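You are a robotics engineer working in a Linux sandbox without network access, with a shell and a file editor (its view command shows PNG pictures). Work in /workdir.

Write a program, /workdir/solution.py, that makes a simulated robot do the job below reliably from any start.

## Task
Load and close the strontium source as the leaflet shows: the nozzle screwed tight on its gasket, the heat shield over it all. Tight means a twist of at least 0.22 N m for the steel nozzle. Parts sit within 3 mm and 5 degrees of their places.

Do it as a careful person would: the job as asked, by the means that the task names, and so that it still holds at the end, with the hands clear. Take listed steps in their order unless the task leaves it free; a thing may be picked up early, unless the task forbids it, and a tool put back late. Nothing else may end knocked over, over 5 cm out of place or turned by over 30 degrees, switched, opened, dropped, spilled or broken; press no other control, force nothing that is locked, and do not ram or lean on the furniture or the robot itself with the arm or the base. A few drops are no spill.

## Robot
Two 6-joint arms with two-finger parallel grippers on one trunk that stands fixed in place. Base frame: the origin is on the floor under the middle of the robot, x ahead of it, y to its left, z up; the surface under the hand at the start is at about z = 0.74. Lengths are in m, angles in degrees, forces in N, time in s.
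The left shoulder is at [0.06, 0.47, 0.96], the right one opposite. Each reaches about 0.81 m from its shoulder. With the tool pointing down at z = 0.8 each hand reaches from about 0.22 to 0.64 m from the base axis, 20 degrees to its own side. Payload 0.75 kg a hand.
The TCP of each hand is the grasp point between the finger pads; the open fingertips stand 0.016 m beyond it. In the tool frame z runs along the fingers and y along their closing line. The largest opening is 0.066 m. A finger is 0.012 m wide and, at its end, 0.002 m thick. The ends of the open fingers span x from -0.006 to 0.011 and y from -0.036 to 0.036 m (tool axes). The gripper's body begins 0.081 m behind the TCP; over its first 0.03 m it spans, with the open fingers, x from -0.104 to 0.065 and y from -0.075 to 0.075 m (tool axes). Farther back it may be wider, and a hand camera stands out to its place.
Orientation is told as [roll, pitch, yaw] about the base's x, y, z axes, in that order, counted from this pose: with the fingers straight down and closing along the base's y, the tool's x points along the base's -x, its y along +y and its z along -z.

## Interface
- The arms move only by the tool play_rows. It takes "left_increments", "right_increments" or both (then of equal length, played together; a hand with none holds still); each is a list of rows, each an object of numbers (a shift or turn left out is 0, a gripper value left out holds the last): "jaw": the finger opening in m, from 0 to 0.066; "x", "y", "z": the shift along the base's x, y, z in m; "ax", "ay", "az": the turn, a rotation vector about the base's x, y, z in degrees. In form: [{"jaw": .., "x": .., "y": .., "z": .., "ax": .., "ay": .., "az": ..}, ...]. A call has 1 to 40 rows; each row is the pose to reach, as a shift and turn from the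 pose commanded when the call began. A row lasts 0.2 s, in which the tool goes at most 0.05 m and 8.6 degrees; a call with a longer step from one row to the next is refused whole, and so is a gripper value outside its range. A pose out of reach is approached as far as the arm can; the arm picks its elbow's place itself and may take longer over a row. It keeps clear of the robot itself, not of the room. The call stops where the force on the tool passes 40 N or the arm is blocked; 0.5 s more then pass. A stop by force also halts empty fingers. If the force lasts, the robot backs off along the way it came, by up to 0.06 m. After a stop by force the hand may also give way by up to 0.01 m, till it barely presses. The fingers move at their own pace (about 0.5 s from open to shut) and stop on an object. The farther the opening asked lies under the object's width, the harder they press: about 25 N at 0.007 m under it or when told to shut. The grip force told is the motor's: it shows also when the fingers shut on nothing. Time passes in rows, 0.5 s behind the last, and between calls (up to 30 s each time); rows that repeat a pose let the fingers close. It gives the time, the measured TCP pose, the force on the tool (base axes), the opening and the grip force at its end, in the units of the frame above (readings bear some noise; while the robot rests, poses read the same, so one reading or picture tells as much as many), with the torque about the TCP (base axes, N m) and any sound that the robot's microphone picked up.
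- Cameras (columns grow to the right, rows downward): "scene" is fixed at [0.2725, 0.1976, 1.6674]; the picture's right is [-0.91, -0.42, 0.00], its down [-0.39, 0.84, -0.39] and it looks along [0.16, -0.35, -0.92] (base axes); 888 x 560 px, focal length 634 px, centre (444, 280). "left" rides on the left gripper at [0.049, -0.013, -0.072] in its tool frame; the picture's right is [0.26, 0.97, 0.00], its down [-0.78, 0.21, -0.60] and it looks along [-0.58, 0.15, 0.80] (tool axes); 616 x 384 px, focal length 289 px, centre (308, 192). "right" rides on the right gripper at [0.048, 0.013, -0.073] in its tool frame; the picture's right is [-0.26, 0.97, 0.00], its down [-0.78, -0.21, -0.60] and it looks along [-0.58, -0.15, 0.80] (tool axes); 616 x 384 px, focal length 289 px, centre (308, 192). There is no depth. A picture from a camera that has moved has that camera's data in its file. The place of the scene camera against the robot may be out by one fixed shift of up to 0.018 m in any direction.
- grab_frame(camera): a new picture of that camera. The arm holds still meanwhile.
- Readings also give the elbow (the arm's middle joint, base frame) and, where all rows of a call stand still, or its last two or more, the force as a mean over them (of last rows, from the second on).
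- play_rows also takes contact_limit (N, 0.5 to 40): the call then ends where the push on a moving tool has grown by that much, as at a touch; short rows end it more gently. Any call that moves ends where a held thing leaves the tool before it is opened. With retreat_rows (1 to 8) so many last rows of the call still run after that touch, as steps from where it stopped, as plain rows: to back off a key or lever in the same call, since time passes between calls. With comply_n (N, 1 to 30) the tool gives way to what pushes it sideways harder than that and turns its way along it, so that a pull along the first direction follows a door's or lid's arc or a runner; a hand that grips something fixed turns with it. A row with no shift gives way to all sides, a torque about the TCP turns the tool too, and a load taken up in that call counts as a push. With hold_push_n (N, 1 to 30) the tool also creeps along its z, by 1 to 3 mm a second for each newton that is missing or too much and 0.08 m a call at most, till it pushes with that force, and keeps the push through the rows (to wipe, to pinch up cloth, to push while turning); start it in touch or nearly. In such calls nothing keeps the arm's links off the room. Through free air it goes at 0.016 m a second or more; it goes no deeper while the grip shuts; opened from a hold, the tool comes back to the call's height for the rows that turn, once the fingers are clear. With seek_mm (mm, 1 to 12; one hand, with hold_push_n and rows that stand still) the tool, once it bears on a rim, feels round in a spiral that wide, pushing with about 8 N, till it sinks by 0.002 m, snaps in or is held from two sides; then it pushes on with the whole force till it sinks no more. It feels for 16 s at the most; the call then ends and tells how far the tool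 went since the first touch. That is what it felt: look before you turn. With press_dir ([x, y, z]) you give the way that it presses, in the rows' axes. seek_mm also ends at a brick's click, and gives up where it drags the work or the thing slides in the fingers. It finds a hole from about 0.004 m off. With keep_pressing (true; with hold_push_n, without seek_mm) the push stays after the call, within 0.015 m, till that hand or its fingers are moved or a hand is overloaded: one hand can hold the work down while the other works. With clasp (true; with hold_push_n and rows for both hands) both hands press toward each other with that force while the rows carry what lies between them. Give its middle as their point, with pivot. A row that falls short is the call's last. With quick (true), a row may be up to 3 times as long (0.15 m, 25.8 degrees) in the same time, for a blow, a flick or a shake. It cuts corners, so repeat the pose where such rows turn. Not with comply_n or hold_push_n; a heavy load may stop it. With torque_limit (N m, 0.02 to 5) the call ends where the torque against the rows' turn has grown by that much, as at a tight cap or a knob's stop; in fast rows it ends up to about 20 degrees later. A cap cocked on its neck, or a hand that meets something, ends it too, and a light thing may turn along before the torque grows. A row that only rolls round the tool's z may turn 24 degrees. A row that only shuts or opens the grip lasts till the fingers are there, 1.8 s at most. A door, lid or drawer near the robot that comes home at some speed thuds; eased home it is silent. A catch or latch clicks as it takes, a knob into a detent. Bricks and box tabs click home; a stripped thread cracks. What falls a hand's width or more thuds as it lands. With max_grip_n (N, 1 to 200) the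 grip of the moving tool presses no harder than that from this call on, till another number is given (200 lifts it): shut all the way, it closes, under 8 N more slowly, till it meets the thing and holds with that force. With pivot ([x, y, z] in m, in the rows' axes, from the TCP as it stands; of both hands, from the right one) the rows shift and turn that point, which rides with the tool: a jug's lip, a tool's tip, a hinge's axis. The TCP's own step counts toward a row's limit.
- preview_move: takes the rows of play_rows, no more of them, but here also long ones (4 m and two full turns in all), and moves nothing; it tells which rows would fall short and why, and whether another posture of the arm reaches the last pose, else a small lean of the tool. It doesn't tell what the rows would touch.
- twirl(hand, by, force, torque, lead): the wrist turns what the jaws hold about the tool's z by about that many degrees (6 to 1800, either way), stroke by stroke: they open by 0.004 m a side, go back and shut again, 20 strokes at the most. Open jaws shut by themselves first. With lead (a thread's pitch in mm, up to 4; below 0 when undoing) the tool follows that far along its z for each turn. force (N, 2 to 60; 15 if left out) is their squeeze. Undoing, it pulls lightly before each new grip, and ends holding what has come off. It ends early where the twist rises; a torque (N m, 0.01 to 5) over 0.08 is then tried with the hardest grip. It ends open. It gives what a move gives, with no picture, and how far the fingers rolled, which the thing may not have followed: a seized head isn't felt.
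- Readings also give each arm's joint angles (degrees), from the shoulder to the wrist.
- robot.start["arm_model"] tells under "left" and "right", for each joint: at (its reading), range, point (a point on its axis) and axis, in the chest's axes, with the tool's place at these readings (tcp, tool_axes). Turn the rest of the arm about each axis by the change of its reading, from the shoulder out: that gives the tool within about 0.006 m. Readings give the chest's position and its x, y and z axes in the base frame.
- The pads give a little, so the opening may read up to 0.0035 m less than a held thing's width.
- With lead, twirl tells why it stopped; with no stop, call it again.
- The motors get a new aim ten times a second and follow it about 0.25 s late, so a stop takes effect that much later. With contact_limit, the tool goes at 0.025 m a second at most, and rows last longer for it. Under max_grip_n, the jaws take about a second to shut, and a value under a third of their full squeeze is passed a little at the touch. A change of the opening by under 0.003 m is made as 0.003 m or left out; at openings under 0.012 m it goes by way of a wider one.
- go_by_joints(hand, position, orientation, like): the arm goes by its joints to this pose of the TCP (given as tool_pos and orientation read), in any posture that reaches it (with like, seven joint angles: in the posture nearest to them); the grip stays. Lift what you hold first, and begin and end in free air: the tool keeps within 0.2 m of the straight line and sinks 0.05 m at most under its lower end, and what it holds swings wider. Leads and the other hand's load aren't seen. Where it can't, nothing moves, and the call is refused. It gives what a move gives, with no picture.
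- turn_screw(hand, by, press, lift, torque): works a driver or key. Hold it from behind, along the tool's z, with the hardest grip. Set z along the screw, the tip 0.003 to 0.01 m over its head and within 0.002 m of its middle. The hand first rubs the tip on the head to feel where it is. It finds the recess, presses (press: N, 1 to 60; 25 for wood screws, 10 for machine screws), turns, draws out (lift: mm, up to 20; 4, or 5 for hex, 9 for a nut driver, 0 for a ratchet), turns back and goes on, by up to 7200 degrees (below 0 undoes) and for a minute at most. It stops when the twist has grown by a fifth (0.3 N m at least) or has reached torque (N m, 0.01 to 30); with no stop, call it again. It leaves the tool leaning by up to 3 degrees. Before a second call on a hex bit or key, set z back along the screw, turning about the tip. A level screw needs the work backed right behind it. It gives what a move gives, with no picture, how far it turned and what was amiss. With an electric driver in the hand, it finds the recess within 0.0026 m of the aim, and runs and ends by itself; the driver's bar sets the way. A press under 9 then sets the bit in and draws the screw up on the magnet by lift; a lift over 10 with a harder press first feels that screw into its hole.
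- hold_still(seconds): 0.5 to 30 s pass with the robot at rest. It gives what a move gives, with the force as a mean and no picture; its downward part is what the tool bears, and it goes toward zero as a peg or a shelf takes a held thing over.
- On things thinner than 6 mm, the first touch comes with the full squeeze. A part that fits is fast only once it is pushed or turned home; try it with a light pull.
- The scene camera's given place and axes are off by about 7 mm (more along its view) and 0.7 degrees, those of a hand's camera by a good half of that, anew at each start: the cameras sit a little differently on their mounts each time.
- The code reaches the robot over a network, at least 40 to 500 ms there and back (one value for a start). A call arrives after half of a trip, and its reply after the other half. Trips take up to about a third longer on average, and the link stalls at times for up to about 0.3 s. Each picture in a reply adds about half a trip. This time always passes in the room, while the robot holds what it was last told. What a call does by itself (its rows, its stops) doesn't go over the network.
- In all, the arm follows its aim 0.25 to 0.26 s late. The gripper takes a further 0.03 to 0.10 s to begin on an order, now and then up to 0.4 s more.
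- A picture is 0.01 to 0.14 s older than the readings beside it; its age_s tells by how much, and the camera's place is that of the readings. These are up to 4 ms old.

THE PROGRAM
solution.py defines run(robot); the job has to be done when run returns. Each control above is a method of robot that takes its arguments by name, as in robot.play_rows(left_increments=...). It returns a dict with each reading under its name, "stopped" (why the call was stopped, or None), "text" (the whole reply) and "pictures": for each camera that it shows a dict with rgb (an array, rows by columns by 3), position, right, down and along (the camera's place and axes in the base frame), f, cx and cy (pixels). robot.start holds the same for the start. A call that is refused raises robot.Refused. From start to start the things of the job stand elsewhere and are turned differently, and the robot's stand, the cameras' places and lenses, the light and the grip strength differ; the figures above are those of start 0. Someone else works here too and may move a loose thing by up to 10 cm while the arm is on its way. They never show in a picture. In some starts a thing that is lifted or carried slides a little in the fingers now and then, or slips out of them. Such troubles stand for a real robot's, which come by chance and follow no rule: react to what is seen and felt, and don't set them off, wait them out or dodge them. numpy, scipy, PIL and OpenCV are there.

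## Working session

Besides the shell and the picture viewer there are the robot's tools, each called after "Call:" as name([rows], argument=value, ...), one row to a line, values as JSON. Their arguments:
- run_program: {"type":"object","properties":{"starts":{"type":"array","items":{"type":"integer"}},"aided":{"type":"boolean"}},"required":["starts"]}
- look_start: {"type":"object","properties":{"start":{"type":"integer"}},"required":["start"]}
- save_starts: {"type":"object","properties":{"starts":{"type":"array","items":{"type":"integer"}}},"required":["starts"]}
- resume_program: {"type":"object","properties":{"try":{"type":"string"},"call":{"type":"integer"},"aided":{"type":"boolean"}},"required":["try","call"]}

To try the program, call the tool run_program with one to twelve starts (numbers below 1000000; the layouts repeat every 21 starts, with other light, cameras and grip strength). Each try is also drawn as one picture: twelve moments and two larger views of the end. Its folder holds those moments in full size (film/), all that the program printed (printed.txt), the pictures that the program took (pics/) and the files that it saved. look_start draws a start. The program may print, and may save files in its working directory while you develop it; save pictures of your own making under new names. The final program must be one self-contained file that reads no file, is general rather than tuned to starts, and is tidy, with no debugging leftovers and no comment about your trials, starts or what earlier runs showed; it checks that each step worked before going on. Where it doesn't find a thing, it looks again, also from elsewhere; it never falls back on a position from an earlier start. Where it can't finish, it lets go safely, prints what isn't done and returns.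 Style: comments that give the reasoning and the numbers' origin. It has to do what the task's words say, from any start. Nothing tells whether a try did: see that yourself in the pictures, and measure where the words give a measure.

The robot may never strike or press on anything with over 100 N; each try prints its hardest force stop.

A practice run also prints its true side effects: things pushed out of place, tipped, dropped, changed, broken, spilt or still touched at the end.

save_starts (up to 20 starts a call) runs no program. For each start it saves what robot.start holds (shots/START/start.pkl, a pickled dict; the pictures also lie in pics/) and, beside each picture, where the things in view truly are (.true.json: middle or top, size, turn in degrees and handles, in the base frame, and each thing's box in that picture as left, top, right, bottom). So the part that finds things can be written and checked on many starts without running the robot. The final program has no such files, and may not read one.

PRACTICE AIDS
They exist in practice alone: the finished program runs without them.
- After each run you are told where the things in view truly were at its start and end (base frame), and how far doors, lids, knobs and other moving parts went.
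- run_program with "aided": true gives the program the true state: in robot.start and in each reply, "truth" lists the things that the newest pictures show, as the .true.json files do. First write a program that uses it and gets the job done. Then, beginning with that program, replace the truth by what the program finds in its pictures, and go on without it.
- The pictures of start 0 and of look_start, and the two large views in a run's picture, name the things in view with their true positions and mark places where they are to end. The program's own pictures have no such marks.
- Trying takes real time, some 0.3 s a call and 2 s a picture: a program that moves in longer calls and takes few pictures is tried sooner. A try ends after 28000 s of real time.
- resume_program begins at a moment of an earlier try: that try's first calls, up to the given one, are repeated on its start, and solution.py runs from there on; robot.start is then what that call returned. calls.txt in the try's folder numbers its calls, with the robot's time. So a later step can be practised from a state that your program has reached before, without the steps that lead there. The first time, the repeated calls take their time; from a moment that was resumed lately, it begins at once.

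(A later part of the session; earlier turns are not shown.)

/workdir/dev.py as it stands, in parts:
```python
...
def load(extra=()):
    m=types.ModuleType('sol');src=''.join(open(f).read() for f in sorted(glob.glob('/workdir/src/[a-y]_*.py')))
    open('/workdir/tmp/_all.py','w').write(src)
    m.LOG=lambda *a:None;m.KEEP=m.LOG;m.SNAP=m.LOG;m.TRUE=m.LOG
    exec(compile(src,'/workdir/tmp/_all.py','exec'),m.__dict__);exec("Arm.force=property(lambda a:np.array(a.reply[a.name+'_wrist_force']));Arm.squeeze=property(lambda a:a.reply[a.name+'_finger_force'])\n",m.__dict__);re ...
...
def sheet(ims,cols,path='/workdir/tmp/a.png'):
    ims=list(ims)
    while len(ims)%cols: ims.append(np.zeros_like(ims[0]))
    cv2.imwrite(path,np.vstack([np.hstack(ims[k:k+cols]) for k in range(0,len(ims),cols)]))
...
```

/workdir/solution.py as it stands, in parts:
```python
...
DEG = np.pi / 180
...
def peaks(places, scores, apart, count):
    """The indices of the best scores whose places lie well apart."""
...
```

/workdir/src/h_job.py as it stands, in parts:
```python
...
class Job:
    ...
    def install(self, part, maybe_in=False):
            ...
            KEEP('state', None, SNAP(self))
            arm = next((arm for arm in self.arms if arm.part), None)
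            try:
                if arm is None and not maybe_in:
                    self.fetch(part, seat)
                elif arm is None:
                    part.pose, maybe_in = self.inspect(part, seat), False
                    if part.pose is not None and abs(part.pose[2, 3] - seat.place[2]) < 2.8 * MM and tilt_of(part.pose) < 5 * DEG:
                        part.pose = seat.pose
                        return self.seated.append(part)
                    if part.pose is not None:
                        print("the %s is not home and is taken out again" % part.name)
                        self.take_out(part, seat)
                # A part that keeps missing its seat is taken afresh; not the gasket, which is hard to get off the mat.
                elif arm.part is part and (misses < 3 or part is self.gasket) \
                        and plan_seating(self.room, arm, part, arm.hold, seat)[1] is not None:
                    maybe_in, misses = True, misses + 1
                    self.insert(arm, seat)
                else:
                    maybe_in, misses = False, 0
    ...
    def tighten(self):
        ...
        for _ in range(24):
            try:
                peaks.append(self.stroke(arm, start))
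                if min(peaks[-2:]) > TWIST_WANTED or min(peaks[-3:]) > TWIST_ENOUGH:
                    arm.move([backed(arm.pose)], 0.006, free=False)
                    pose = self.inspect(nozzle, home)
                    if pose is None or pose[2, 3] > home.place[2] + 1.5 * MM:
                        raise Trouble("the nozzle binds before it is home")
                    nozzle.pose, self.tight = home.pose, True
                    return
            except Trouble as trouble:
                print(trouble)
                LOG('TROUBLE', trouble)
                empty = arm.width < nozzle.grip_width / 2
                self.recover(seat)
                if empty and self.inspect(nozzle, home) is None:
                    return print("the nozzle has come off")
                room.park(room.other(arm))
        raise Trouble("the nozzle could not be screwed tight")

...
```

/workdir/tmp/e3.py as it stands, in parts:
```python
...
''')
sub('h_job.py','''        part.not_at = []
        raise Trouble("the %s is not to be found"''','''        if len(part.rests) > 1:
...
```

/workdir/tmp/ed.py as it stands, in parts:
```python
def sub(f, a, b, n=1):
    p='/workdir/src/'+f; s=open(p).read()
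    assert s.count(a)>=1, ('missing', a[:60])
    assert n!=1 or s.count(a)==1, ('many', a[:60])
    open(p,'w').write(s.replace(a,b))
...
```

View /workdir/tmp/a.png

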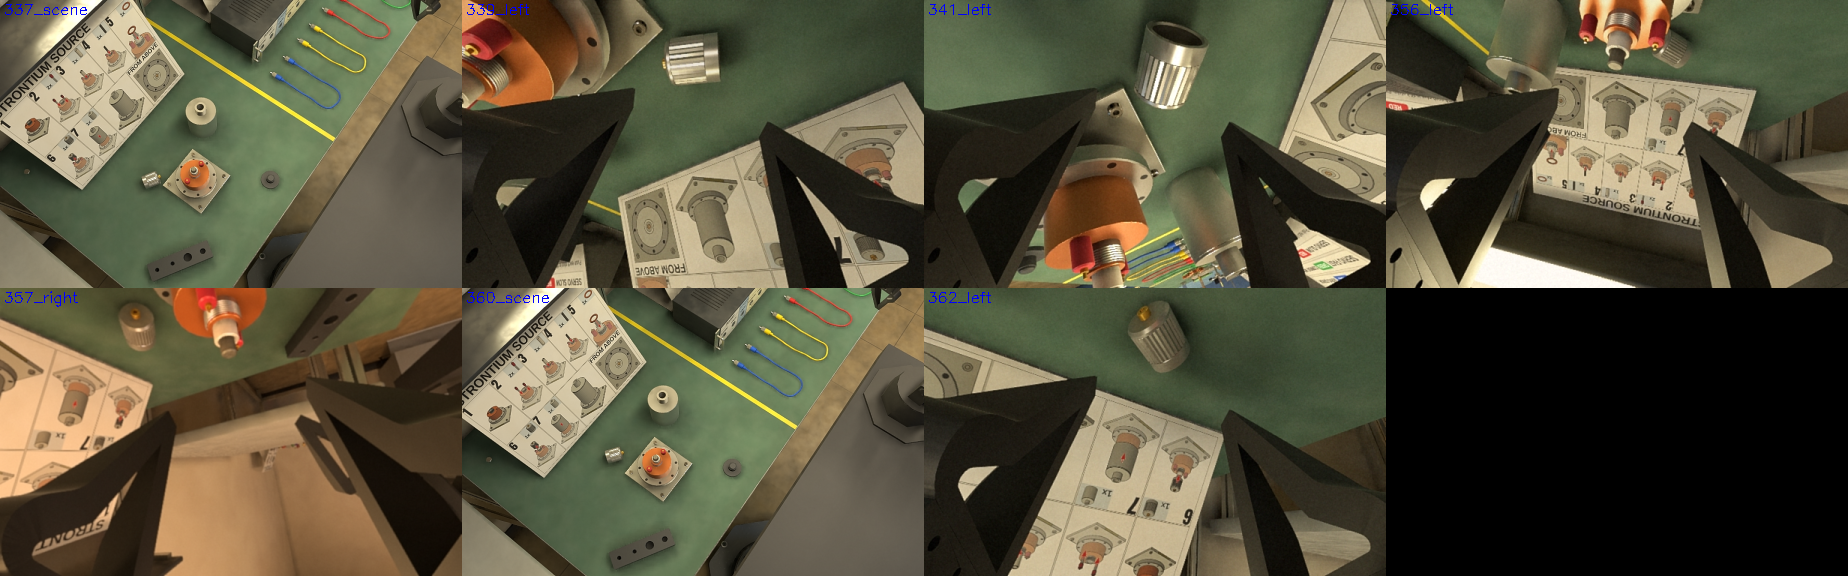

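View /workdir/tmp/b.png

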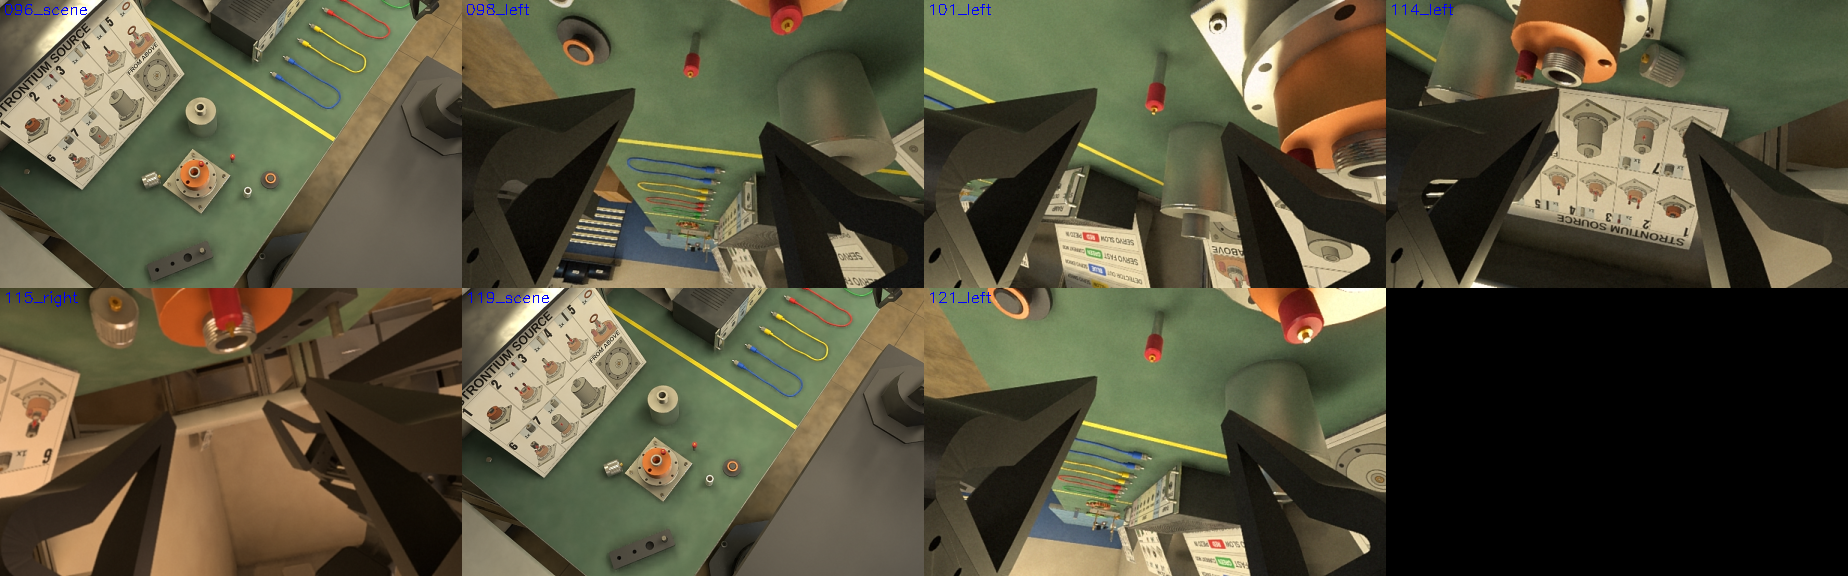

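```bash
cd /workdir; ls runs/030_start221/pics | grep png | sort -n | awk -F_ '$1>=360' | tr '\n' ' '; echo; for s in 213 214 215 216 217 218 219 220 221 222; do python3 - <<E
L=[l.split() for l in open('runs/030_start$s/calls.txt')]
G=[int(l[0]) for l in L if l[3]=='grab_frame']
gaps=sorted([(b-a,a,float(L[b-1][1])-float(L[a-1][1])) for a,b in zip(G,G[1:])])[::-1][:4]
print($s,[(g,a,round(t)) for g,a,t in gaps])
E
done; python3 - <<E
L=[l.split() for l in open('/workdir/runs/030_start221/calls.txt')]
T=[float(l[1]) for l in L]
print(' '.join(('G' if l[3]=='grab_frame' else '%.1f'%(T[i]-T[i-1])) for i,l in enumerate(L) if 365<i<750))
E
```

```text
360_scene.png 362_left.png 364_left.png 376_right.png 377_left.png 379_right.png 380_left.png 426_right.png 427_left.png 429_right.png 430_left.png 432_right.png 433_left.png 485_right.png 486_left.png 489_right.png 490_left.png 492_right.png 493_left.png 523_right.png 524_left.png 528_left.png 529_right.png 794_left.png 795_right.png 798_scene.png 800_right.png 802_right.png 811_left.png 812_right.png 814_left.png 815_right.png 817_left.png 818_right.png 830_left.png 831_right.png 839_left.png 840_right.png 
213 [(252, 319, 322), (24, 189, 22), (22, 291, 20), (22, 241, 21)]
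214 [(252, 340, 305), (29, 168, 25), (25, 615, 21), (23, 267, 20)]
215 [(244, 309, 311), (26, 147, 24), (25, 573, 23), (19, 59, 18)]
216 [(247, 323, 290), (27, 56, 23), (19, 595, 16), (17, 261, 15)]
217 [(252, 399, 302), (31, 236, 29), (27, 56, 23), (26, 367, 22)]
218 [(245, 307, 304), (26, 229, 24), (24, 140, 22), (20, 281, 18)]
219 [(234, 323, 292), (33, 102, 30), (20, 163, 19), (19, 56, 18)]
220 [(248, 309, 317), (23, 144, 22), (18, 240, 17), (16, 286, 15)]
221 [(258, 486, 316), (51, 392, 46), (45, 340, 40), (30, 450, 27)]
222 [(251, 352, 274), (46, 254, 36), (24, 199, 19), (24, 98, 19)]
0.8 0.9 0.9 0.9 0.8 0.9 0.9 0.9 0.9 0.8 0.9 0.9 0.9 0.9 0.8 0.9 0.9 0.9 G G 2.5 G G 3.9 G G 1.7 0.9 0.8 0.9 0.9 0.9 0.9 1.1 0.9 0.9 0.8 0.9 0.9 0.9 0.9 0.8 0.9 0.9 0.9 0.9 0.9 0.9 0.9 0.9 0.9 0.8 0.9 1.1 0.9 0.9 0.8 0.9 0.9 0.9 0.8 0.9 0.9 0.8 0.9 0.9 0.9 0.9 0.9 0.8 0.9 0.9 1.0 0.9 0.8 0.9 G G 2.5 G G 3.9 G G 1.7 0.8 0.9 0.9 0.9 0.9 0.9 0.9 0.9 0.9 0.9 0.8 0.9 0.9 0.9 0.9 0.8 0.9 0.9 0.9 0.9 0.9 0.8 0.9 0.9 0.8 0.9 0.9 0.9 G G 1.7 1.3 2.7 G G 7.8 5.3 5.3 3.5 0.9 1.1 1.3 0.9 0.8 0.9 0.9 0.9 0.8 1.1 0.9 1.0 1.0 0.9 0.9 0.9 0.9 1.3 3.8 1.5 0.9 1.1 1.3 0.9 0.9 0.9 0.9 0.9 0.8 0.9 0.9 0.9 0.9 0.8 1.0 0.9 0.9 1.2 4.1 1.7 0.9 1.7 0.8 1.1 1.3 0.8 0.9 1.0 0.9 1.0 0.9 0.8 1.0 0.9 0.8 0.9 0.9 0.8 0.9 1.4 3.8 1.1 1.3 0.9 0.8 1.1 0.9 0.9 0.9 0.9 1.0 0.8 1.1 0.9 0.9 0.9 0.9 1.2 3.9 1.7 0.9 1.1 1.3 0.8 0.9 0.9 0.9 0.9 0.9 0.8 0.9 0.9 1.1 0.8 0.9 0.9 0.9 1.2 4.1 1.7 0.9 1.1 1.3 0.9 1.1 0.9 0.9 0.9 0.8 0.9 0.9 0.9 0.8 0.9 0.9 0.9 0.9 1.3 4.0 1.0 1.3 0.9 1.0 0.9 0.9 0.9 0.8 0.9 0.9 0.8 0.9 0.9 0.9 0.9 0.9 1.2 4.1 1.7 0.9 1.1 1.2 1.1 1.0 0.9 0.9 1.0 0.9 0.9 1.0 0.8 0.9 0.9 0.9 0.8 0.9 1.3 3.8 1.7 0.9 1.1 1.2 0.9 0.9 0.9 0.8 1.0 0.9 0.9 0.8 0.9 0.9 0.9 0.9 0.8 0.9 1.1 3.9 1.7 0.9 1.0 1.3 0.9 0.8 0.9 0.9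 0.9 0.8 0.9 0.9 0.9 0.9 0.8 0.9 0.9 1.1 1.2 4.0 1.0 1.3 0.9 0.9 0.9 1.0 0.9 0.9 0.9 0.9 1.0 0.9 1.0 0.9 1.0 0.9 1.2 4.1 1.7 0.9 1.0 1.3 0.9 0.8 0.9 0.9 0.9 0.9 0.9 0.9 0.9 0.8 0.9 0.9 0.9 0.8 1.1 3.9 1.0 1.3 0.9 0.9 0.8 0.9 1.1 2.5 1.0 1.3 0.9 0.8 0.9 0.9 1.3 2.5 2.7 6.0 G G 5.3 5.7 G 5.3 G
```

```bash
cd /workdir; python3 - <<'E'
import sys,glob,cv2,json,numpy as np
from dev import sheet
ims=[]
for n in (379,380,426,427,432,433,485,486,492,493,523,524):
    f=glob.glob(f'runs/030_start221/pics/{n}_*.png')[0];J=json.load(open(f[:-3]+'json'))
    d=np.array([.475,.015,.845])-J['position'];z=d@J['along'];c=(J['cx']+J['f']*(d@J['right'])/z,J['cy']+J['f']*(d@J['down'])/z)
    w=int(.1/z*J['f']);im=cv2.resize(cv2.getRectSubPix(cv2.imread(f),(w,w),c),(260,260),interpolation=cv2.INTER_CUBIC)[::-1,::-1].copy()
    cv2.putText(im,f.split('/')[-1][:-4],(3,14),0,.45,(0,255,255));ims.append(im)
sheet(ims,6)
E
cat src/b_arm.py
```

```text
# ------------------------------------------------------------------ motion

OPEN = 0.066
# How much each joint is used to aim a part sideways, and a safe share of its dead band to skip when it
# turns round. Forearm roll and wrist pitch have the least friction for their lever.
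AIMING = np.array([0.1, 0, 0.1, 1, 1, 0]) ** 2
SLACK = np.array([0, 0, 0, 0.08, 0.15, 0]) * DEG


class Friction:
    """A Kalman filter for how far each joint's aim must lead the joint to move it.

    Friction holds a joint until its aim leaves a dead band, and the arm's weight shifts that band. The state
    is the shift for each metre of lever (6), the bands' middles without it (6) and their half widths (6).
    The starting values are typical ones from stepping the joints to and fro; every move refines them.
    """

    def __init__(self, name):
        self.name = name
        self.state = np.array([0, 4.2, 0.8, 2.5, 1.5, 0, 0, 0.85, 0, 0, 0, 0, 0.15, 1.2, 0.4, 0.12, 0.15, 0.15]) * DEG
        self.doubt = np.diag((np.r_[0, 1.5, 1.5, 2, 2, 0, 0.1, 0.5, 0.4, 0.2, 0.2, 0.1, 0.1, 0.4, 0.2, 0.15, 0.15, 0.15] * DEG) ** 2)

    def slope(self, joints, way):
        return np.hstack([np.diag(jacobian(self.name, joints)[2]), np.eye(6), np.diag(way)])

    def lead(self, joints, way):
        """The lead at which the joints go this way (+1 or -1 each), or with 0 the middle of the band."""
        return self.slope(joints, way) @ self.state

    def unsettle(self, amount):
        """Sag and friction change with posture and load; amount 1 stands for a wholly new posture."""
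        drift = np.r_[np.zeros(6), 0.1, 0.4, 0.3, 0.1, 0.15, 0.1, 0.04, 0.2, 0.12, 0.05, 0.06, 0.04] * DEG
        self.doubt += np.diag(drift ** 2) * min(amount, 1)

    def learn(self, joints, way, lead, noise):
        """Joints that have just moved freely rest at the edge of their bands."""
        moved = way != 0
        slope = self.slope(joints, way)[moved]
        gain = self.doubt @ slope.T @ np.linalg.inv(slope @ self.doubt @ slope.T + np.diag(noise[moved] ** 2))
        self.state += gain @ (lead[moved] - slope @ self.state)
        self.doubt -= gain @ slope @ self.doubt


class Arm:
    """One arm: its readings, its calibration and moves that allow for the joints' friction."""

    def __init__(self, robot, name):
        self.robot, self.name = robot, name
        self.zero = np.zeros(6)                  # true joint angle minus its reading
        self.friction = Friction(name)
        self.take(robot.start)
        self.aim = forward(name, self.at_ease)   # the pose last commanded, which rows count from
        self.adrift = True                       # whether that pose is only a guess, as at the start and after a stop
        self.jaw = self.width
        self.given_mount = invert(self.pose) @ View(robot.start["pictures"][name]).pose
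        self.mount = self.given_mount            # the camera in the tool frame
        self.home = None                         # the pose at which it waits
        self.part = self.hold = None             # the part in the fingers, and its pose in the tool frame

    def take(self, reply):
        """Keep this arm's readings. The joints are worked out from the tool's pose, which has more digits."""
        name = self.name
        axes = Rotation.from_euler("xyz", reply[name + "_orientation"], degrees=True).as_matrix() @ DOWN
        self.joints = inverse(name, frame(reply[name + "_tool_pos"], axes))
        self.torque = np.array(reply[name + "_wrist_torque"])
        self.width = reply[name + "_width"]
        self.reply = reply

    @property
    def pose(self):
        """Where the tool truly is."""
        return self.pose_at(self.joints)

    @property
    def lead(self):
        """How far each joint's aim is ahead of its reading."""
        return wrap(inverse(self.name, self.aim) - self.joints)

    @property
    def at_ease(self):
        """The joints' aims at which the arm stays where it is and pushes on nothing."""
        return self.joints + self.friction.lead(self.joints, np.zeros(6))

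    def pose_at(self, joints):
        return forward(self.name, joints + self.zero)

    def joints_for(self, pose):
        return inverse(self.name, pose) - self.zero

    def play(self, aims, jaw=None, **options):
        """Command these joint aims, a row each; steps too long for a row are cut up."""
        poses, last = [], inverse(self.name, self.aim)
        for aim in aims:
            for count in range(1, 100):
                part = [forward(self.name, last + (aim - last) * (k + 1) / count) for k in range(count)]
                steps = np.array([gap(a, b) for a, b in zip([poses[-1] if poses else self.aim] + part, part)])
                if norm(steps[:, :3]).max() < 0.048 and norm(steps[:, 3:]).max() < 8.3 * DEG:
                    break
            else:
                raise Trouble("a move of the %s arm cannot be cut into rows" % self.name)
            poses += part
            last = aim
        if jaw is not None:
            self.jaw = float(np.clip(jaw, 0, OPEN))
        while poses:
            # A call takes 40 rows, and its rotation vectors must stay well under half a turn.
            steps = [gap(self.aim, pose) for pose in poses[:40]]
            count = next((k for k, step in enumerate(steps) if norm(step[3:]) > 150 * DEG), len(steps))
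            rows = [dict(zip(("x", "y", "z", "ax", "ay", "az"), np.r_[step[:3], step[3:] / DEG].tolist()))
                    for step in steps[:count]]
            if jaw is not None:
                rows[0]["jaw"] = self.jaw
            try:
                self.take(self.robot.play_rows(**{self.name + "_increments": rows}, **options))
            except self.robot.Refused as refusal:
                raise Trouble("a move of the %s arm was refused: %s" % (self.name, refusal))
            # After a stop, or a row that fell short, the robot's commanded pose is wherever the arm got to.
            fault = self.reply["stopped"] or ("out of reach" in self.reply["text"] and "a pose was out of reach")
            if fault:
                self.aim, self.adrift = forward(self.name, self.at_ease), True
                LOG('STOP', [line for line in self.reply["text"].split('\n') if 'reach' in line or 'stopped' in line])
                raise Trouble("the %s arm did not finish a move: %s" % (self.name, fault))
            self.aim, poses = poses[count - 1], poses[count:]

    def pin_aim(self):
        """In free air, command the guessed pose outright. A degree's error in it would upset a stretched elbow."""
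        orientation = Rotation.from_matrix(self.aim[:3, :3] @ DOWN).as_euler("xyz", degrees=True)
        with suppress(self.robot.Refused):
            self.take(self.robot.go_by_joints(hand=self.name, position=self.aim[:3, 3].tolist(), orientation=orientation.tolist(),
                                              like=list(self.reply[self.name + "_joint angles"])))
            self.adrift = bool(self.reply["stopped"])

    def follow(self, path, jaw=None, free=True, rest=1, **options):
        """Move through these joint readings. Each joint's aim leads it by its dead band, in the way it goes."""
        start, lead = self.joints, self.lead
        aims, anchor, way, run = [], start.copy(), np.zeros(6), np.zeros(6)
        for joints in path:
            step = np.where(np.abs(joints - anchor) > 0.02 * DEG, joints - anchor, 0)
            run = np.where(step * way < 0, 0, run) + np.abs(step)
            way, anchor = np.where(step != 0, np.sign(step), way), anchor + step
            before, lead = lead, np.where(way != 0, self.friction.lead(joints, way), lead)
            if not aims and len(path) > 1 and np.abs(lead - before).max() > 0.5 * DEG:
                aims.append(start + lead)        # cross the bands first, so that all joints set off together
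            aims.append(joints + lead)
        self.play(aims + aims[-1:] * rest, jaw, **options)
        self.friction.unsettle(np.abs(self.joints - start).max() / (40 * DEG))
        if free and not self.adrift:
            went = ((self.joints - start) * way > 0.1 * DEG) | (run > 1.5 * DEG)
            speed = np.abs(path[-1] - (path[-2] if len(path) > 1 else start))
            # At a stretched elbow the robot's own aims for it and the shoulder stray from those worked out here.
            stretched = np.array([0, 0.05, 0.1, 0, 0, 0]) * max(50 * DEG - self.joints[2], 0)
            self.friction.learn(self.joints, way * went, self.lead, 0.04 * DEG + 0.03 * speed + stretched)

    def glide(self, *poses):
        """Go through poses by the joints' shortest ways, which must be known to be free."""
        path = [self.joints]
        for goal in map(self.joints_for, poses):
            path += list(np.linspace(path[-1], goal, int(np.abs(goal - path[-1]).max() / (6 * DEG)) + 2)[1:])
        self.follow(path[1:], rest=2)

    def move(self, poses, step, **options):
        """Go through these tool poses in straight lines, by about one step a row."""
        path = []
        for start, end in zip([self.pose] + poses, poses):
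            way = gap(start, end)
            count = int(max(1, np.ceil(norm(way[:3]) / step), np.ceil(norm(way[3:]) / (6 * DEG))))
            path += [self.joints_for(nudged(start, way * (k + 1) / count)) for k in range(count)]
        self.follow(path, **options)

    def thread(self, point, mouth, depth):
        """Lower a point of the tool through a mouth just below it, until it is that deep or meets something.

        From rest the joints stick and then jump, the heavy ones by a millimetre or more. So the light wrist
        joints do the aiming, and the shoulder alone, whose arc is nearly upright here, does the lowering.
        """
        way, stalled = np.zeros(6), 0
        falling = self.friction.lead(self.joints, np.ones(6))[1]     # the lead at which the shoulder goes down
        step = np.eye(6)[1] * max(falling - 0.5 * DEG - self.lead[1], 0)
        for _ in range(60):
            tip, slope = carry(self.pose, point), jacobian(self.name, self.joints + self.zero)
            lever = slope[:3] + np.cross(slope[3:].T, tip - self.pose[:3, 3]).T
            over = tip[2] - mouth[2]
            off = (mouth + lever[:, 1] / lever[2, 1] * max(over, 0) - tip)[:2]
            if over > 1 * MM:
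                falling = max(falling, self.lead[1])
            # Leading by 0.8 degrees more than in free air, the shoulder presses with about 3 N.
            pressing = self.lead[1] > falling + 0.8 * DEG
            stalled += pressing
            LOG('        over %.1f off' % (over / MM), (off / MM).round(2), 'lead %.2f' % ((self.lead[1] - falling) / DEG), self.force)
            if over < -depth or stalled > 4:
                return
            if norm(off) > 0.15 * MM:
                shift = unit(off) * np.clip(norm(off), 0.3 * MM, 0.8 * MM)
                aiming = AIMING * (np.linalg.solve(lever[:2] * AIMING @ lever[:2].T, shift) @ lever[:2])
                before, way = way, np.where(np.abs(aiming) * norm(lever.T) > 0.12 * MM, np.sign(aiming), way)
                step += aiming + SLACK * (way - before)
            if not pressing and (norm(off) < 0.35 * MM or not 0 < over < 4.5 * MM):
                step[1] += 0.13 * DEG
            self.play([inverse(self.name, self.aim) + step])
            step = np.zeros(6)

    def relax(self):
        self.play([self.at_ease])

    def bear_down(self):
        """Rest the hand, with about 2 N, on what it holds, so that it follows that down."""
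        aim = self.at_ease
        aim[1] = self.joints[1] + self.friction.lead(self.joints, np.ones(6))[1] + 0.4 * DEG
        self.play([aim])

    def grip(self, force):
        self.set_jaw(0, max_grip_n=force)

    def set_jaw(self, jaw, **options):
        self.play([inverse(self.name, self.aim)] * 2, jaw, **options)

    def grips(self, width):
        """The pads give, so the opening reads up to 3.5 mm less than a held part's width."""
        return -5 * MM < self.width - width < 2.5 * MM

    def look(self):
        view = View(self.robot.grab_frame(camera=self.name)["pictures"][self.name], self)
        self.joints = view.joints.copy()         # the picture's readings are the newest
        return view
```

View /workdir/tmp/a.png

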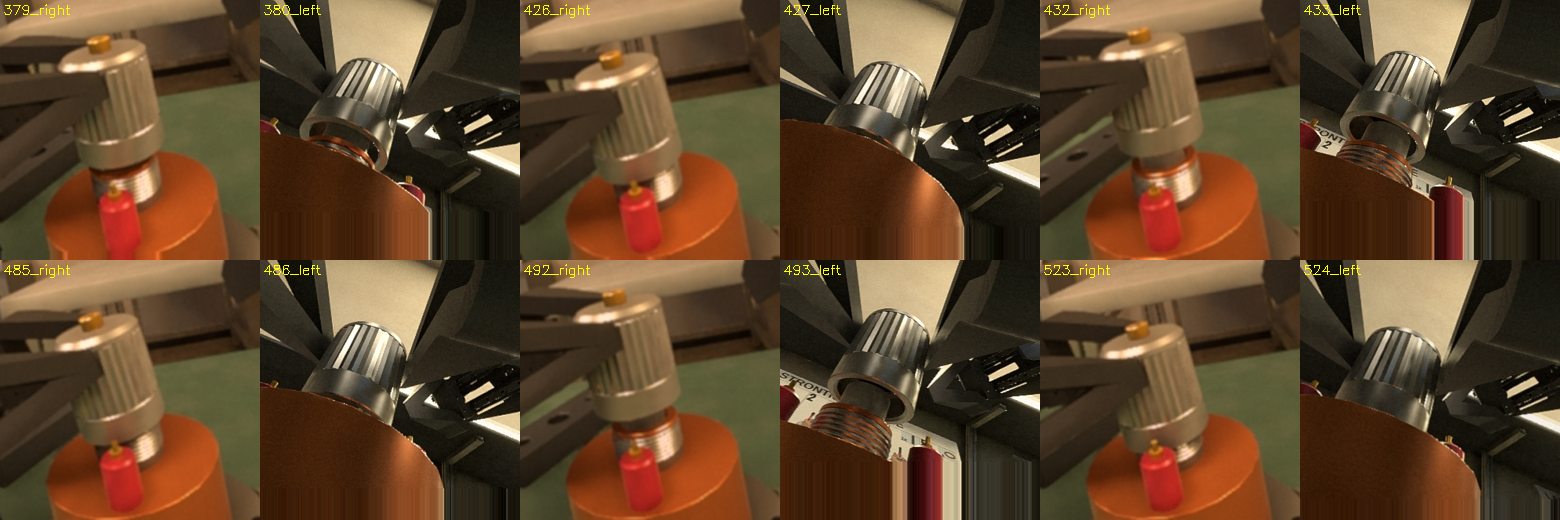

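```bash
cd /workdir; cat src/0_head.py; grep -n -i "trial\|tries\|tried\|earlier run\|runs\b\|starts\b\|seen in\|debug\|todo\|was found\|turned out\|practice" solution.py | cut -c1-170; cat src/f_room.py
```

```text
"""Loads and closes the strontium source in the leaflet's order: two heaters, crucible, slug, gasket,
nozzle (screwed tight) and heat shield.

The fits are closer than a millimetre, while the arms' readings are off by several and their joints stick. So:
- both arms and their cameras are first calibrated on the source, which is fixed to the table;
- a part is found by the scene camera, measured by a hand's camera, and only then taken;
- over its seat it is measured again by both hands' cameras, and eased in with the joints' friction allowed for;
- once let go it is inspected, and after any trouble the work goes on from the state that things are seen to be in.
"""
1216:    starts = []
1220:        starts += [pose for _, pose in sorted(found, key=lambda match: -match[0] * credit(match[1]))[:8]]
1221:    fits = [fit_shape(views, part.shape_at(pose), pose, spread(pose)) for pose in starts]
1392:        self.retries = 0                         # the setbacks with the present part; each changes views and grasps
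1532:        aside, steeper = np.array(OTHER_VIEWS[self.retries % len(OTHER_VIEWS)]) * DEG
1541:            if ease(joints) < 0 or any(np.abs(joints - tried).max() < 20 * DEG for tried in blocked) or len(blocked) > 3:
1602:    return min(room.retries, 3) * ((index + room.retries) % 3 > 0)
2031:                self.room.retries += 1
2187:        self.room.retries += 1
2192:        self.room.retries = 0
2297:            for self.room.retries in range(6):


# ---------------------------------------------------------------- planning

# Balls (x, y, z, radius in mm, margins included) that cover a finger, y counted from its inner face,
# and the rest of the hand: rail, both camera housings and the wrist.
FINGER_BALLS = np.array([(x, y, z, 1.2) for z, xs, ys in ((14.5, (0.3, 4.6, 9), (1,)), (8, (-2, 4, 10.5), (1.3, 4.2)))
                         for x in xs for y in ys]
                        + [(x, 5.5, 0, 4.5) for x in (-3, 3.5, 10)] + [(x, 9, -13, 8) for x in (-5, 2.5, 10)]
                        + [(-5, 14, -30, 13), (9, 14, -30, 13), (-9, 21, -52, 21), (13, 21, -52, 21)]) * MM
HAND_BALLS = np.array([(x, y, -97, 26) for x in (-14, 14) for y in (-56, -19, 19, 56)]
                      + [(52, y, -78, 22) for y in (-12, 12)] + [(-85, y, -106, 27) for y in (-8, 8)]
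                      + [(-50, 0, -112, 26), (0, 0, -140, 42), (0, 0, -195, 42)]) * MM
# A posture drawn in toward the shoulder, whatever the waist and the rolls: the hand is 0.3 m over the table.
TUCKED = np.array([np.nan, -25, 112, np.nan, 85, np.nan]) * DEG
PARKED = {name: frame([0.25, 0.5 * side, 1.08], tool_axes(0.15 * side, 0)) for name, side in SIDE.items()}
# From these poses, higher than anything on the table, the hands' cameras overlook the mat.
LOOKOUTS = {name: [frame([0.3, y * side, 1.03], tool_axes(-0.2 * side, 0)) for y in (0.25, 0.05)] for name, side in SIDE.items()}
# After a setback a view is taken from aside or more steeply, by these degrees, lest the same glare or cover spoil it.
OTHER_VIEWS = [(0, 0), (35, -12), (-35, 12), (-50, -12), (50, 12)]
# Boxes by their lowest and highest corners: the robot's own deck, and what is fixed round the source's foot.
DECK = np.array([[(-999, -999, 0), (180, 999, 845)]]) * MM
FIXTURES = np.array([[(-63, -63, -99), (63, 63, 9)],                 # its base plate
                     [(-999, 325, -99), (999, 999, 110)],            # the higher table on the left
                     [(-999, -999, -99), (999, -362, 18)],           # the next job's leads and plugs
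                     [(52, -999, -99), (999, -362, 105)]]) * MM      # and its chassis, with the handles


def off_boxes(points, boxes):
    return norm(np.maximum(boxes[:, 0] - points[:, None], points[:, None] - boxes[:, 1]).clip(0)).min(1)


def parked(arm):
    return near(arm.pose, arm.home, 0.05, 20 * DEG)


def moved_balls(pose, balls):
    return np.c_[carry(pose, balls[:, :3]), balls[:, 3]]


def arm_balls(arm, joints, width, loaded=False):
    """Balls in the base frame that cover an arm and, if loaded, what it holds."""
    tool = arm.pose_at(joints)
    fingers = FINGER_BALLS + [0, width / 2, 0, 0]
    load = [moved_balls(arm.hold, arm.part.balls())] if loaded and arm.part else []
    hand = np.vstack([fingers, fingers * [1, -1, 1, 1], HAND_BALLS] + load)
    elbow, wrist = elbow_of(arm.name, joints + arm.zero), carry(tool, -HAND * UP)
    forearm = np.c_[np.linspace(elbow, wrist, 6)[:-1], np.full(5, 0.045)]
    return np.vstack([moved_balls(tool, hand), forearm])


def behind_balls(balls, points, eye):
    sight, offset = unit(eye - points), balls[:, :3] - points[:, None]
    along = np.maximum((offset * sight[:, None]).sum(-1), 0)
    return ((offset ** 2).sum(-1) - along ** 2 < balls[:, 3] ** 2).any(1)


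def home_for(arm, eye):
    """Where an arm waits: ahead of its shoulder, or swung in over the deck if it would hide the mat from this eye."""
    joints = arm.joints_for(PARKED[arm.name])
    upper_arm = np.c_[np.linspace(SHOULDER[arm.name], elbow_of(arm.name, joints), 6), np.full(6, 0.07)]
    mat = grid(0.25, 0.04) * [0.85, 1.7, 0] + [0.48, 0.04, TABLE]
    if behind_balls(np.vstack([arm_balls(arm, joints, OPEN) + [0, 0, 0, 0.01], upper_arm]), mat, eye).mean() > 0.15:
        joints[0] -= 100 * DEG * SIDE[arm.name]
    return arm.pose_at(joints)


def behind_fingers(tool, width, points, eye):
    """A line of sight passes through a convex piece if it enters all its faces' planes before it leaves any."""
    hidden = np.zeros(len(points), bool)
    for planes, side in itertools.product(FINGER_PLANES, (-1, 1)):
        start, end = ((carry(invert(tool), places) * [1, side, 1] - [0, width / 2, 0]) @ planes[:, :3].T + planes[:, 3]
                      for places in (points, eye))
        crossing = start / (start - end + 1e-12)
        hidden |= np.where(start > end, crossing, 0).max(1).clip(0) < np.where(start > end, 1, crossing).min(1).clip(None, 1)
    return hidden


def behind_part(part, pose, points, eye):
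    return part.hides(carry(invert(pose), points), carry(invert(pose), eye))


def behind_posts(posts, points, eye):
    return np.any([behind(points, eye, radius, TABLE - 0.01, top, (x, y)) for x, y, radius, top in posts], axis=0)


class Room:
    """What the arms must keep off, and ways round it."""

    def __init__(self, arms, parts):
        self.arms, self.parts = arms, parts
        self.source = self.leaflet = None
        self.block = np.eye(4)                   # the loading block's pose, once it is found
        self.retries = 0                         # the setbacks with the present part; each changes views and grasps
        self.stands = {}                         # the posts of the slug's block and of the gasket's peg, by part

    def other(self, arm):
        return next(one for one in self.arms if one is not arm)

    def source_posts(self):
        """Upright cylinders (x, y, radius, top): flange, body and neck."""
        x, y, top = self.source[:3, 3]
        return [[x, y, FLANGE_RADIUS, top - BODY_HEIGHT + 2 * MM], [x, y, BODY_RADIUS, top], [x, y, NECK_RADIUS, top + NECK_HEIGHT]]

    def posts(self, but=None):
        posts = self.source_posts() + [[x, y, 5.5 * MM, TABLE + 13 * MM] for x, y, _ in carry(self.source, SCREWS)]
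        posts += [post for stand in self.stands.values() for post in stand]
        resting = [part for part in self.parts if part.pose is not None and part is not but]
        return np.array(posts + [post for part in resting for post in part.posts()])

    def on_mat(self, places, margin):
        """Which places lie that far within this job's part of the mat, between the table's edges and the tape."""
        x, y, _ = np.moveaxis(places - self.source[:3, 3], -1, 0)
        return np.min([x + 0.21, 0.21 - x, y + 0.3, 0.3 - y], axis=0) > margin

    def bears(self, part, pose):
        """Whether a part that was let go can rest at this pose: on or in the block, or beside that and the base plate."""
        if not part.handled or isinstance(part, Ring):
            return True
        axis = carry(pose, np.outer(np.linspace(0.1, 0.9, 5) * part.length, UP))
        on_block, on_plate = ((np.abs(carry(invert(base), axis)[:, :2]) < halves[:2]).all(1)
                              for base, halves in ((self.block, BLOCK), (self.source, FIXTURES[0, 1])))
        foot = axis[2, 2] - TABLE - (part.radius if tilt_of(pose) > 45 * DEG else part.length / 2)
        return on_block[2] if foot > BLOCK[2] / 2 else foot > SLUG_HOLE[2] / 2 or not (on_block.any() or on_plate[2])

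    def over_leaflet(self, points):
        x, y, z = np.moveaxis(carry(invert(self.leaflet), points), -1, 0)
        slope = (np.abs(x) * LEAFLET[2] + z * LEAFLET[0] - LEAFLET[0] * LEAFLET[2]) / np.hypot(LEAFLET[0], LEAFLET[2])
        return np.max([slope, np.abs(y) - LEAFLET[1], z - LEAFLET[2]], axis=0)

    def behind_leaflet(self, points, eye):
        return (self.over_leaflet(points + unit(eye - points) * np.arange(0, 0.4, 0.02)[:, None, None]) < 0.005).any(0)

    def screened(self, view, but):
        """The view, knowing what all things but one (a part, or None for the source) hide in it."""
        view = copy.copy(view)
        poses = {part: part.pose for part in self.parts} | {arm.part: arm.pose @ arm.hold for arm in self.arms if arm.part}
        view.screens = [partial(behind_part, part, pose) for part, pose in poses.items() if part is not but and pose is not None]
        for arm in (arm for arm in self.arms if arm is not view.arm):
            view.screens += [partial(behind_balls, arm_balls(arm, arm.joints, arm.width)[2 * len(FINGER_BALLS):]),
                             partial(behind_fingers, arm.pose, arm.width)]
        if but is not None:
            view.screens.append(partial(behind_posts, self.source_posts() + self.stands.get(but, [])))
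        return view

    def checker(self, arm=None, but=None, coming=()):
        """A function that tells by how much balls clear the things but one. For an arm's balls it minds the
        other arm too, where it is and at the tool poses that it is coming to."""
        posts, other = self.posts(but), self.other(arm)
        others = np.vstack([arm_balls(other, joints, other.width, loaded=True)
                            for joints in [other.joints] + [other.joints_for(tool) for tool in coming]])
        on_table = invert(shifted(self.source, (TABLE - self.source[2, 3]) * UP))

        def clearance(balls):
            place, radius = balls[:, :3], balls[:, 3]
            beside, over = norm(place[:, None, :2] - posts[:, :2]) - posts[:, 2], place[:, 2:] - posts[:, 3]
            free = [np.where((beside > 0) & (over > 0), np.hypot(beside, over), np.maximum(beside, over)).min(1),
                    off_boxes(place, DECK), off_boxes(carry(on_table, place), FIXTURES),
                    place[:, 2] - TABLE + 5 * MM * (radius < 5 * MM),    # the fingertips may touch the mat
                    self.over_leaflet(place) - 0.008]
            if arm:
                free.append((norm(place[:, None] - others[:, :3]) - others[:, 3]).min(1) - 0.012)
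            return (np.min(free, axis=0) - radius).min()

        return clearance

    def route(self, arm, goal):
        """Joint readings, a row each, from here to a posture; None if there is no free way.

        The way is the shortest through a few postures: both ends drawn back, raised or tucked in.
        """
        clearance = self.checker(arm)
        postures = [arm.joints, goal]
        for joints, far_end in zip(postures[:2], postures[::-1]):
            tool = arm.pose_at(joints)
            postures += [arm.joints_for(shifted(backed(tool, back), rise * UP))
                         for back, rise in itertools.product((0, 0.05, 0.12), (0, 0.07, 0.15)) if back or rise]
            postures += [joints + share * np.nan_to_num(TUCKED - joints) for share in (0.3, 0.6, 1)]
            postures.append(np.r_[joints[0], np.where(np.isnan(TUCKED), far_end, TUCKED)[1:]])
        postures[2:] = [joints for joints in postures[2:] if ease(joints) > 0]

        def free(joints):
            return clearance(arm_balls(arm, joints, max(arm.width, arm.jaw), loaded=True))

        def rows(start, end):
            span = max(np.abs(end - start).max() / (6 * DEG), norm(arm.pose_at(start)[:3, 3] - arm.pose_at(end)[:3, 3]) / 0.03)
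            return int(span) + 1

        def lack(joints):
            # Fast moves stray by a centimetre or so; near its ends a way need be no freer than they are.
            wanted = [at_end + 0.15 * norm(arm.pose_at(joints)[:3, 3] - place) - 2 * MM for place, at_end in ends]
            return max(min([0.02] + wanted) - free(joints), 0)

        ends = [(arm.pose_at(joints)[:3, 3], free(joints)) for joints in postures[:2]]
        lengths, lacks = np.array([[rows(a, b) + 2.0 for a in postures] for b in postures]), {}
        while True:
            # Only the legs of the way that is shortest so far are checked; a tight one then counts as longer.
            before, corners = dijkstra(lengths, indices=1, return_predecessors=True)[1], [0]
            while corners[-1] != 1:
                corners.append(before[corners[-1]])
            legs = list(zip(corners, corners[1:]))
            if all(leg in lacks for leg in legs):
                break
            for a, b in set(legs) - set(lacks):
                lacks[a, b] = lacks[b, a] = max(map(lack, np.linspace(postures[a], postures[b], 2 * rows(postures[a], postures[b]) + 1)))
                lengths[a, b] = lengths[b, a] = lengths[a, b] + 4000 * lacks[a, b]
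        LOG('      route', arm.name, corners, 'lack %.1f' % (max(lacks[leg] for leg in legs) / MM))
        if max(lacks[leg] for leg in legs) > 0.012:
            return None
        # Each leg's first row repeats the corner, so that the trailing arm does not cut it.
        return [joints for a, b in legs for joints in np.linspace(postures[a], postures[b], rows(postures[a], postures[b]) + 1)][1:]

    def travel(self, arm, pose, jaw=None):
        path = self.route(arm, arm.joints_for(pose))
        if path is None:
            raise Trouble("there is no free way for the %s arm" % arm.name)
        # A short last row brings the arm gently to rest.
        arm.follow(path[:-1] + [0.2 * ([arm.joints] + path)[-2] + 0.8 * path[-1], path[-1]], jaw, rest=2)

    def park(self, *arms):
        """Out of the scene camera's and the other arm's way."""
        if len(arms) > 1 and not parked(arms[0]) and not self.route(arms[0], arms[0].joints_for(arms[0].home)):
            arms = arms[::-1]                    # the second one has to make way first
        for arm in arms:
            if not parked(arm):
                self.travel(arm, arm.home)
            if arm.adrift:
                arm.pin_aim()

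    def visit(self, arm, target, azimuth, lean, distance, tilt=0.0, jaw=OPEN, coming=()):
        """Go to a free pose, as like the wished one as may be, whose camera sees the target over the fingertips.
        Tells whether there is one."""
        clearance, options, blocked = self.checker(arm, coming=coming), [], []
        sight = arm.mount[:3, :3] @ unit(np.array([0, -0.4, 1.0]))
        aside, steeper = np.array(OTHER_VIEWS[self.retries % len(OTHER_VIEWS)]) * DEG
        for swing, more, farther in itertools.product(np.arange(-75, 76, 15) * DEG, np.arange(-40, 61, 10) * DEG, np.arange(0, 0.16, 0.025)):
            axes = tool_axes(azimuth + swing, lean + more) @ about_x(tilt)
            pose = frame(target - axes @ (arm.mount[:3, 3] + sight * (distance + farther)), axes)
            joints = arm.joints_for(pose)
            # With the forearm rolled over, its play tips the other way and spoils the calibration.
            rolled = max(abs(joints[3]) - 70 * DEG, 0) / 2
            options.append(((swing - aside) ** 2 + (more + steeper) ** 2 + (8 * farther) ** 2 + rolled ** 2, pose, joints))
        for _, pose, joints in sorted(options, key=lambda option: option[0]):
            if ease(joints) < 0 or any(np.abs(joints - tried).max() < 20 * DEG for tried in blocked) or len(blocked) > 3:
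                continue
            ray = np.linspace(target, carry(pose, arm.mount[:3, 3]), 12)[3:]
            if clearance(arm_balls(arm, joints, OPEN)) > 0.012 and self.checker(arm)(np.c_[ray, np.zeros(9)]) > 0:
                if self.route(arm, joints):
                    LOG('      visit', arm.name, 'dist %.3f lean %d' % (norm(ray[-1] - target), 180 - tilt_of(pose) / DEG), (joints / DEG).round())
                    self.travel(arm, pose, jaw)
                    return True
                blocked.append(joints)
        return False
```

```bash
cd /workdir/tmp; python3 - <<'E'
from ed import *
sub('f_room.py','''        for swing, more, farther in itertools.product(np.arange(-75, 76, 15) * DEG, np.arange(-40, 61, 10) * DEG, np.arange(0, 0.16, 0.025)):
''','''        for swing, more, farther in itertools.product(np.arange(-75, 76, 15) * DEG, np.arange(-40, 61, 10) * DEG,
                                                      np.arange(0, 0.16, 0.025)):
''')
sub('h_job.py','''                    nozzle.pose, self.tight = home.pose, True
                    return
''','''                    nozzle.pose, self.tight = home.pose, True
                    print("the nozzle is home; at the last two grips it bore %.2f and %.2f N m" % tuple(peaks[-2:]))
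                    return
''')
sub('h_job.py','''                    return print("the nozzle has come off")
''','''                    print("the nozzle has come off")
                    return
''')
sub('h_job.py','''                        part.pose = seat.pose
                        return self.seated.append(part)
''','''                        part.pose = seat.pose
                        self.seated.append(part)
                        return
''')
sub('h_job.py','''            for self.room.retries in range(6):
                with suppress(Trouble):
''','''            for attempt in range(6):
                self.room.retries = attempt
                with suppress(Trouble):
''')
E
cd ..; python3 clean.py solution.py | tail -1; (timeout 500 python3 fake.py 1 2>&1 | tail -4) & (timeout 500 python3 fake.py 7 2>&1 | tail -4); wait; diff tmp/clean_030.py solution.py; cp solution.py tmp/clean_031.py
```

```text
undefined set() lines 2323 longest 139
the nozzle is home; at the last two grips it bore 0.45 and 0.45 N m
The source is loaded and closed.
time 610.4000000000003
no hand can take the crucible where it seems to be
the nozzle is home; at the last two grips it bore 0.45 and 0.45 N m
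The source is loaded and closed.
time 591.2000000000003
1533c1533,1534
<         for swing, more, farther in itertools.product(np.arange(-75, 76, 15) * DEG, np.arange(-40, 61, 10) * DEG, np.arange(0, 0.16, 0.025)):
---
>         for swing, more, farther in itertools.product(np.arange(-75, 76, 15) * DEG, np.arange(-40, 61, 10) * DEG,
>                                                       np.arange(0, 0.16, 0.025)):
2202c2203,2204
<                         return self.seated.append(part)
---
>                         self.seated.append(part)
>                         return
2270a2273
>                     print("the nozzle is home; at the last two grips it bore %.2f and %.2f N m" % tuple(peaks[-2:]))
2277c2280,2281
<                     return print("the nozzle has come off")
---
>                     print("the nozzle has come off")
>                     return
2297c2301,2302
<             for self.room.retries in range(6):
---
>             for attempt in range(6):
>                 self.room.retries = attempt
```

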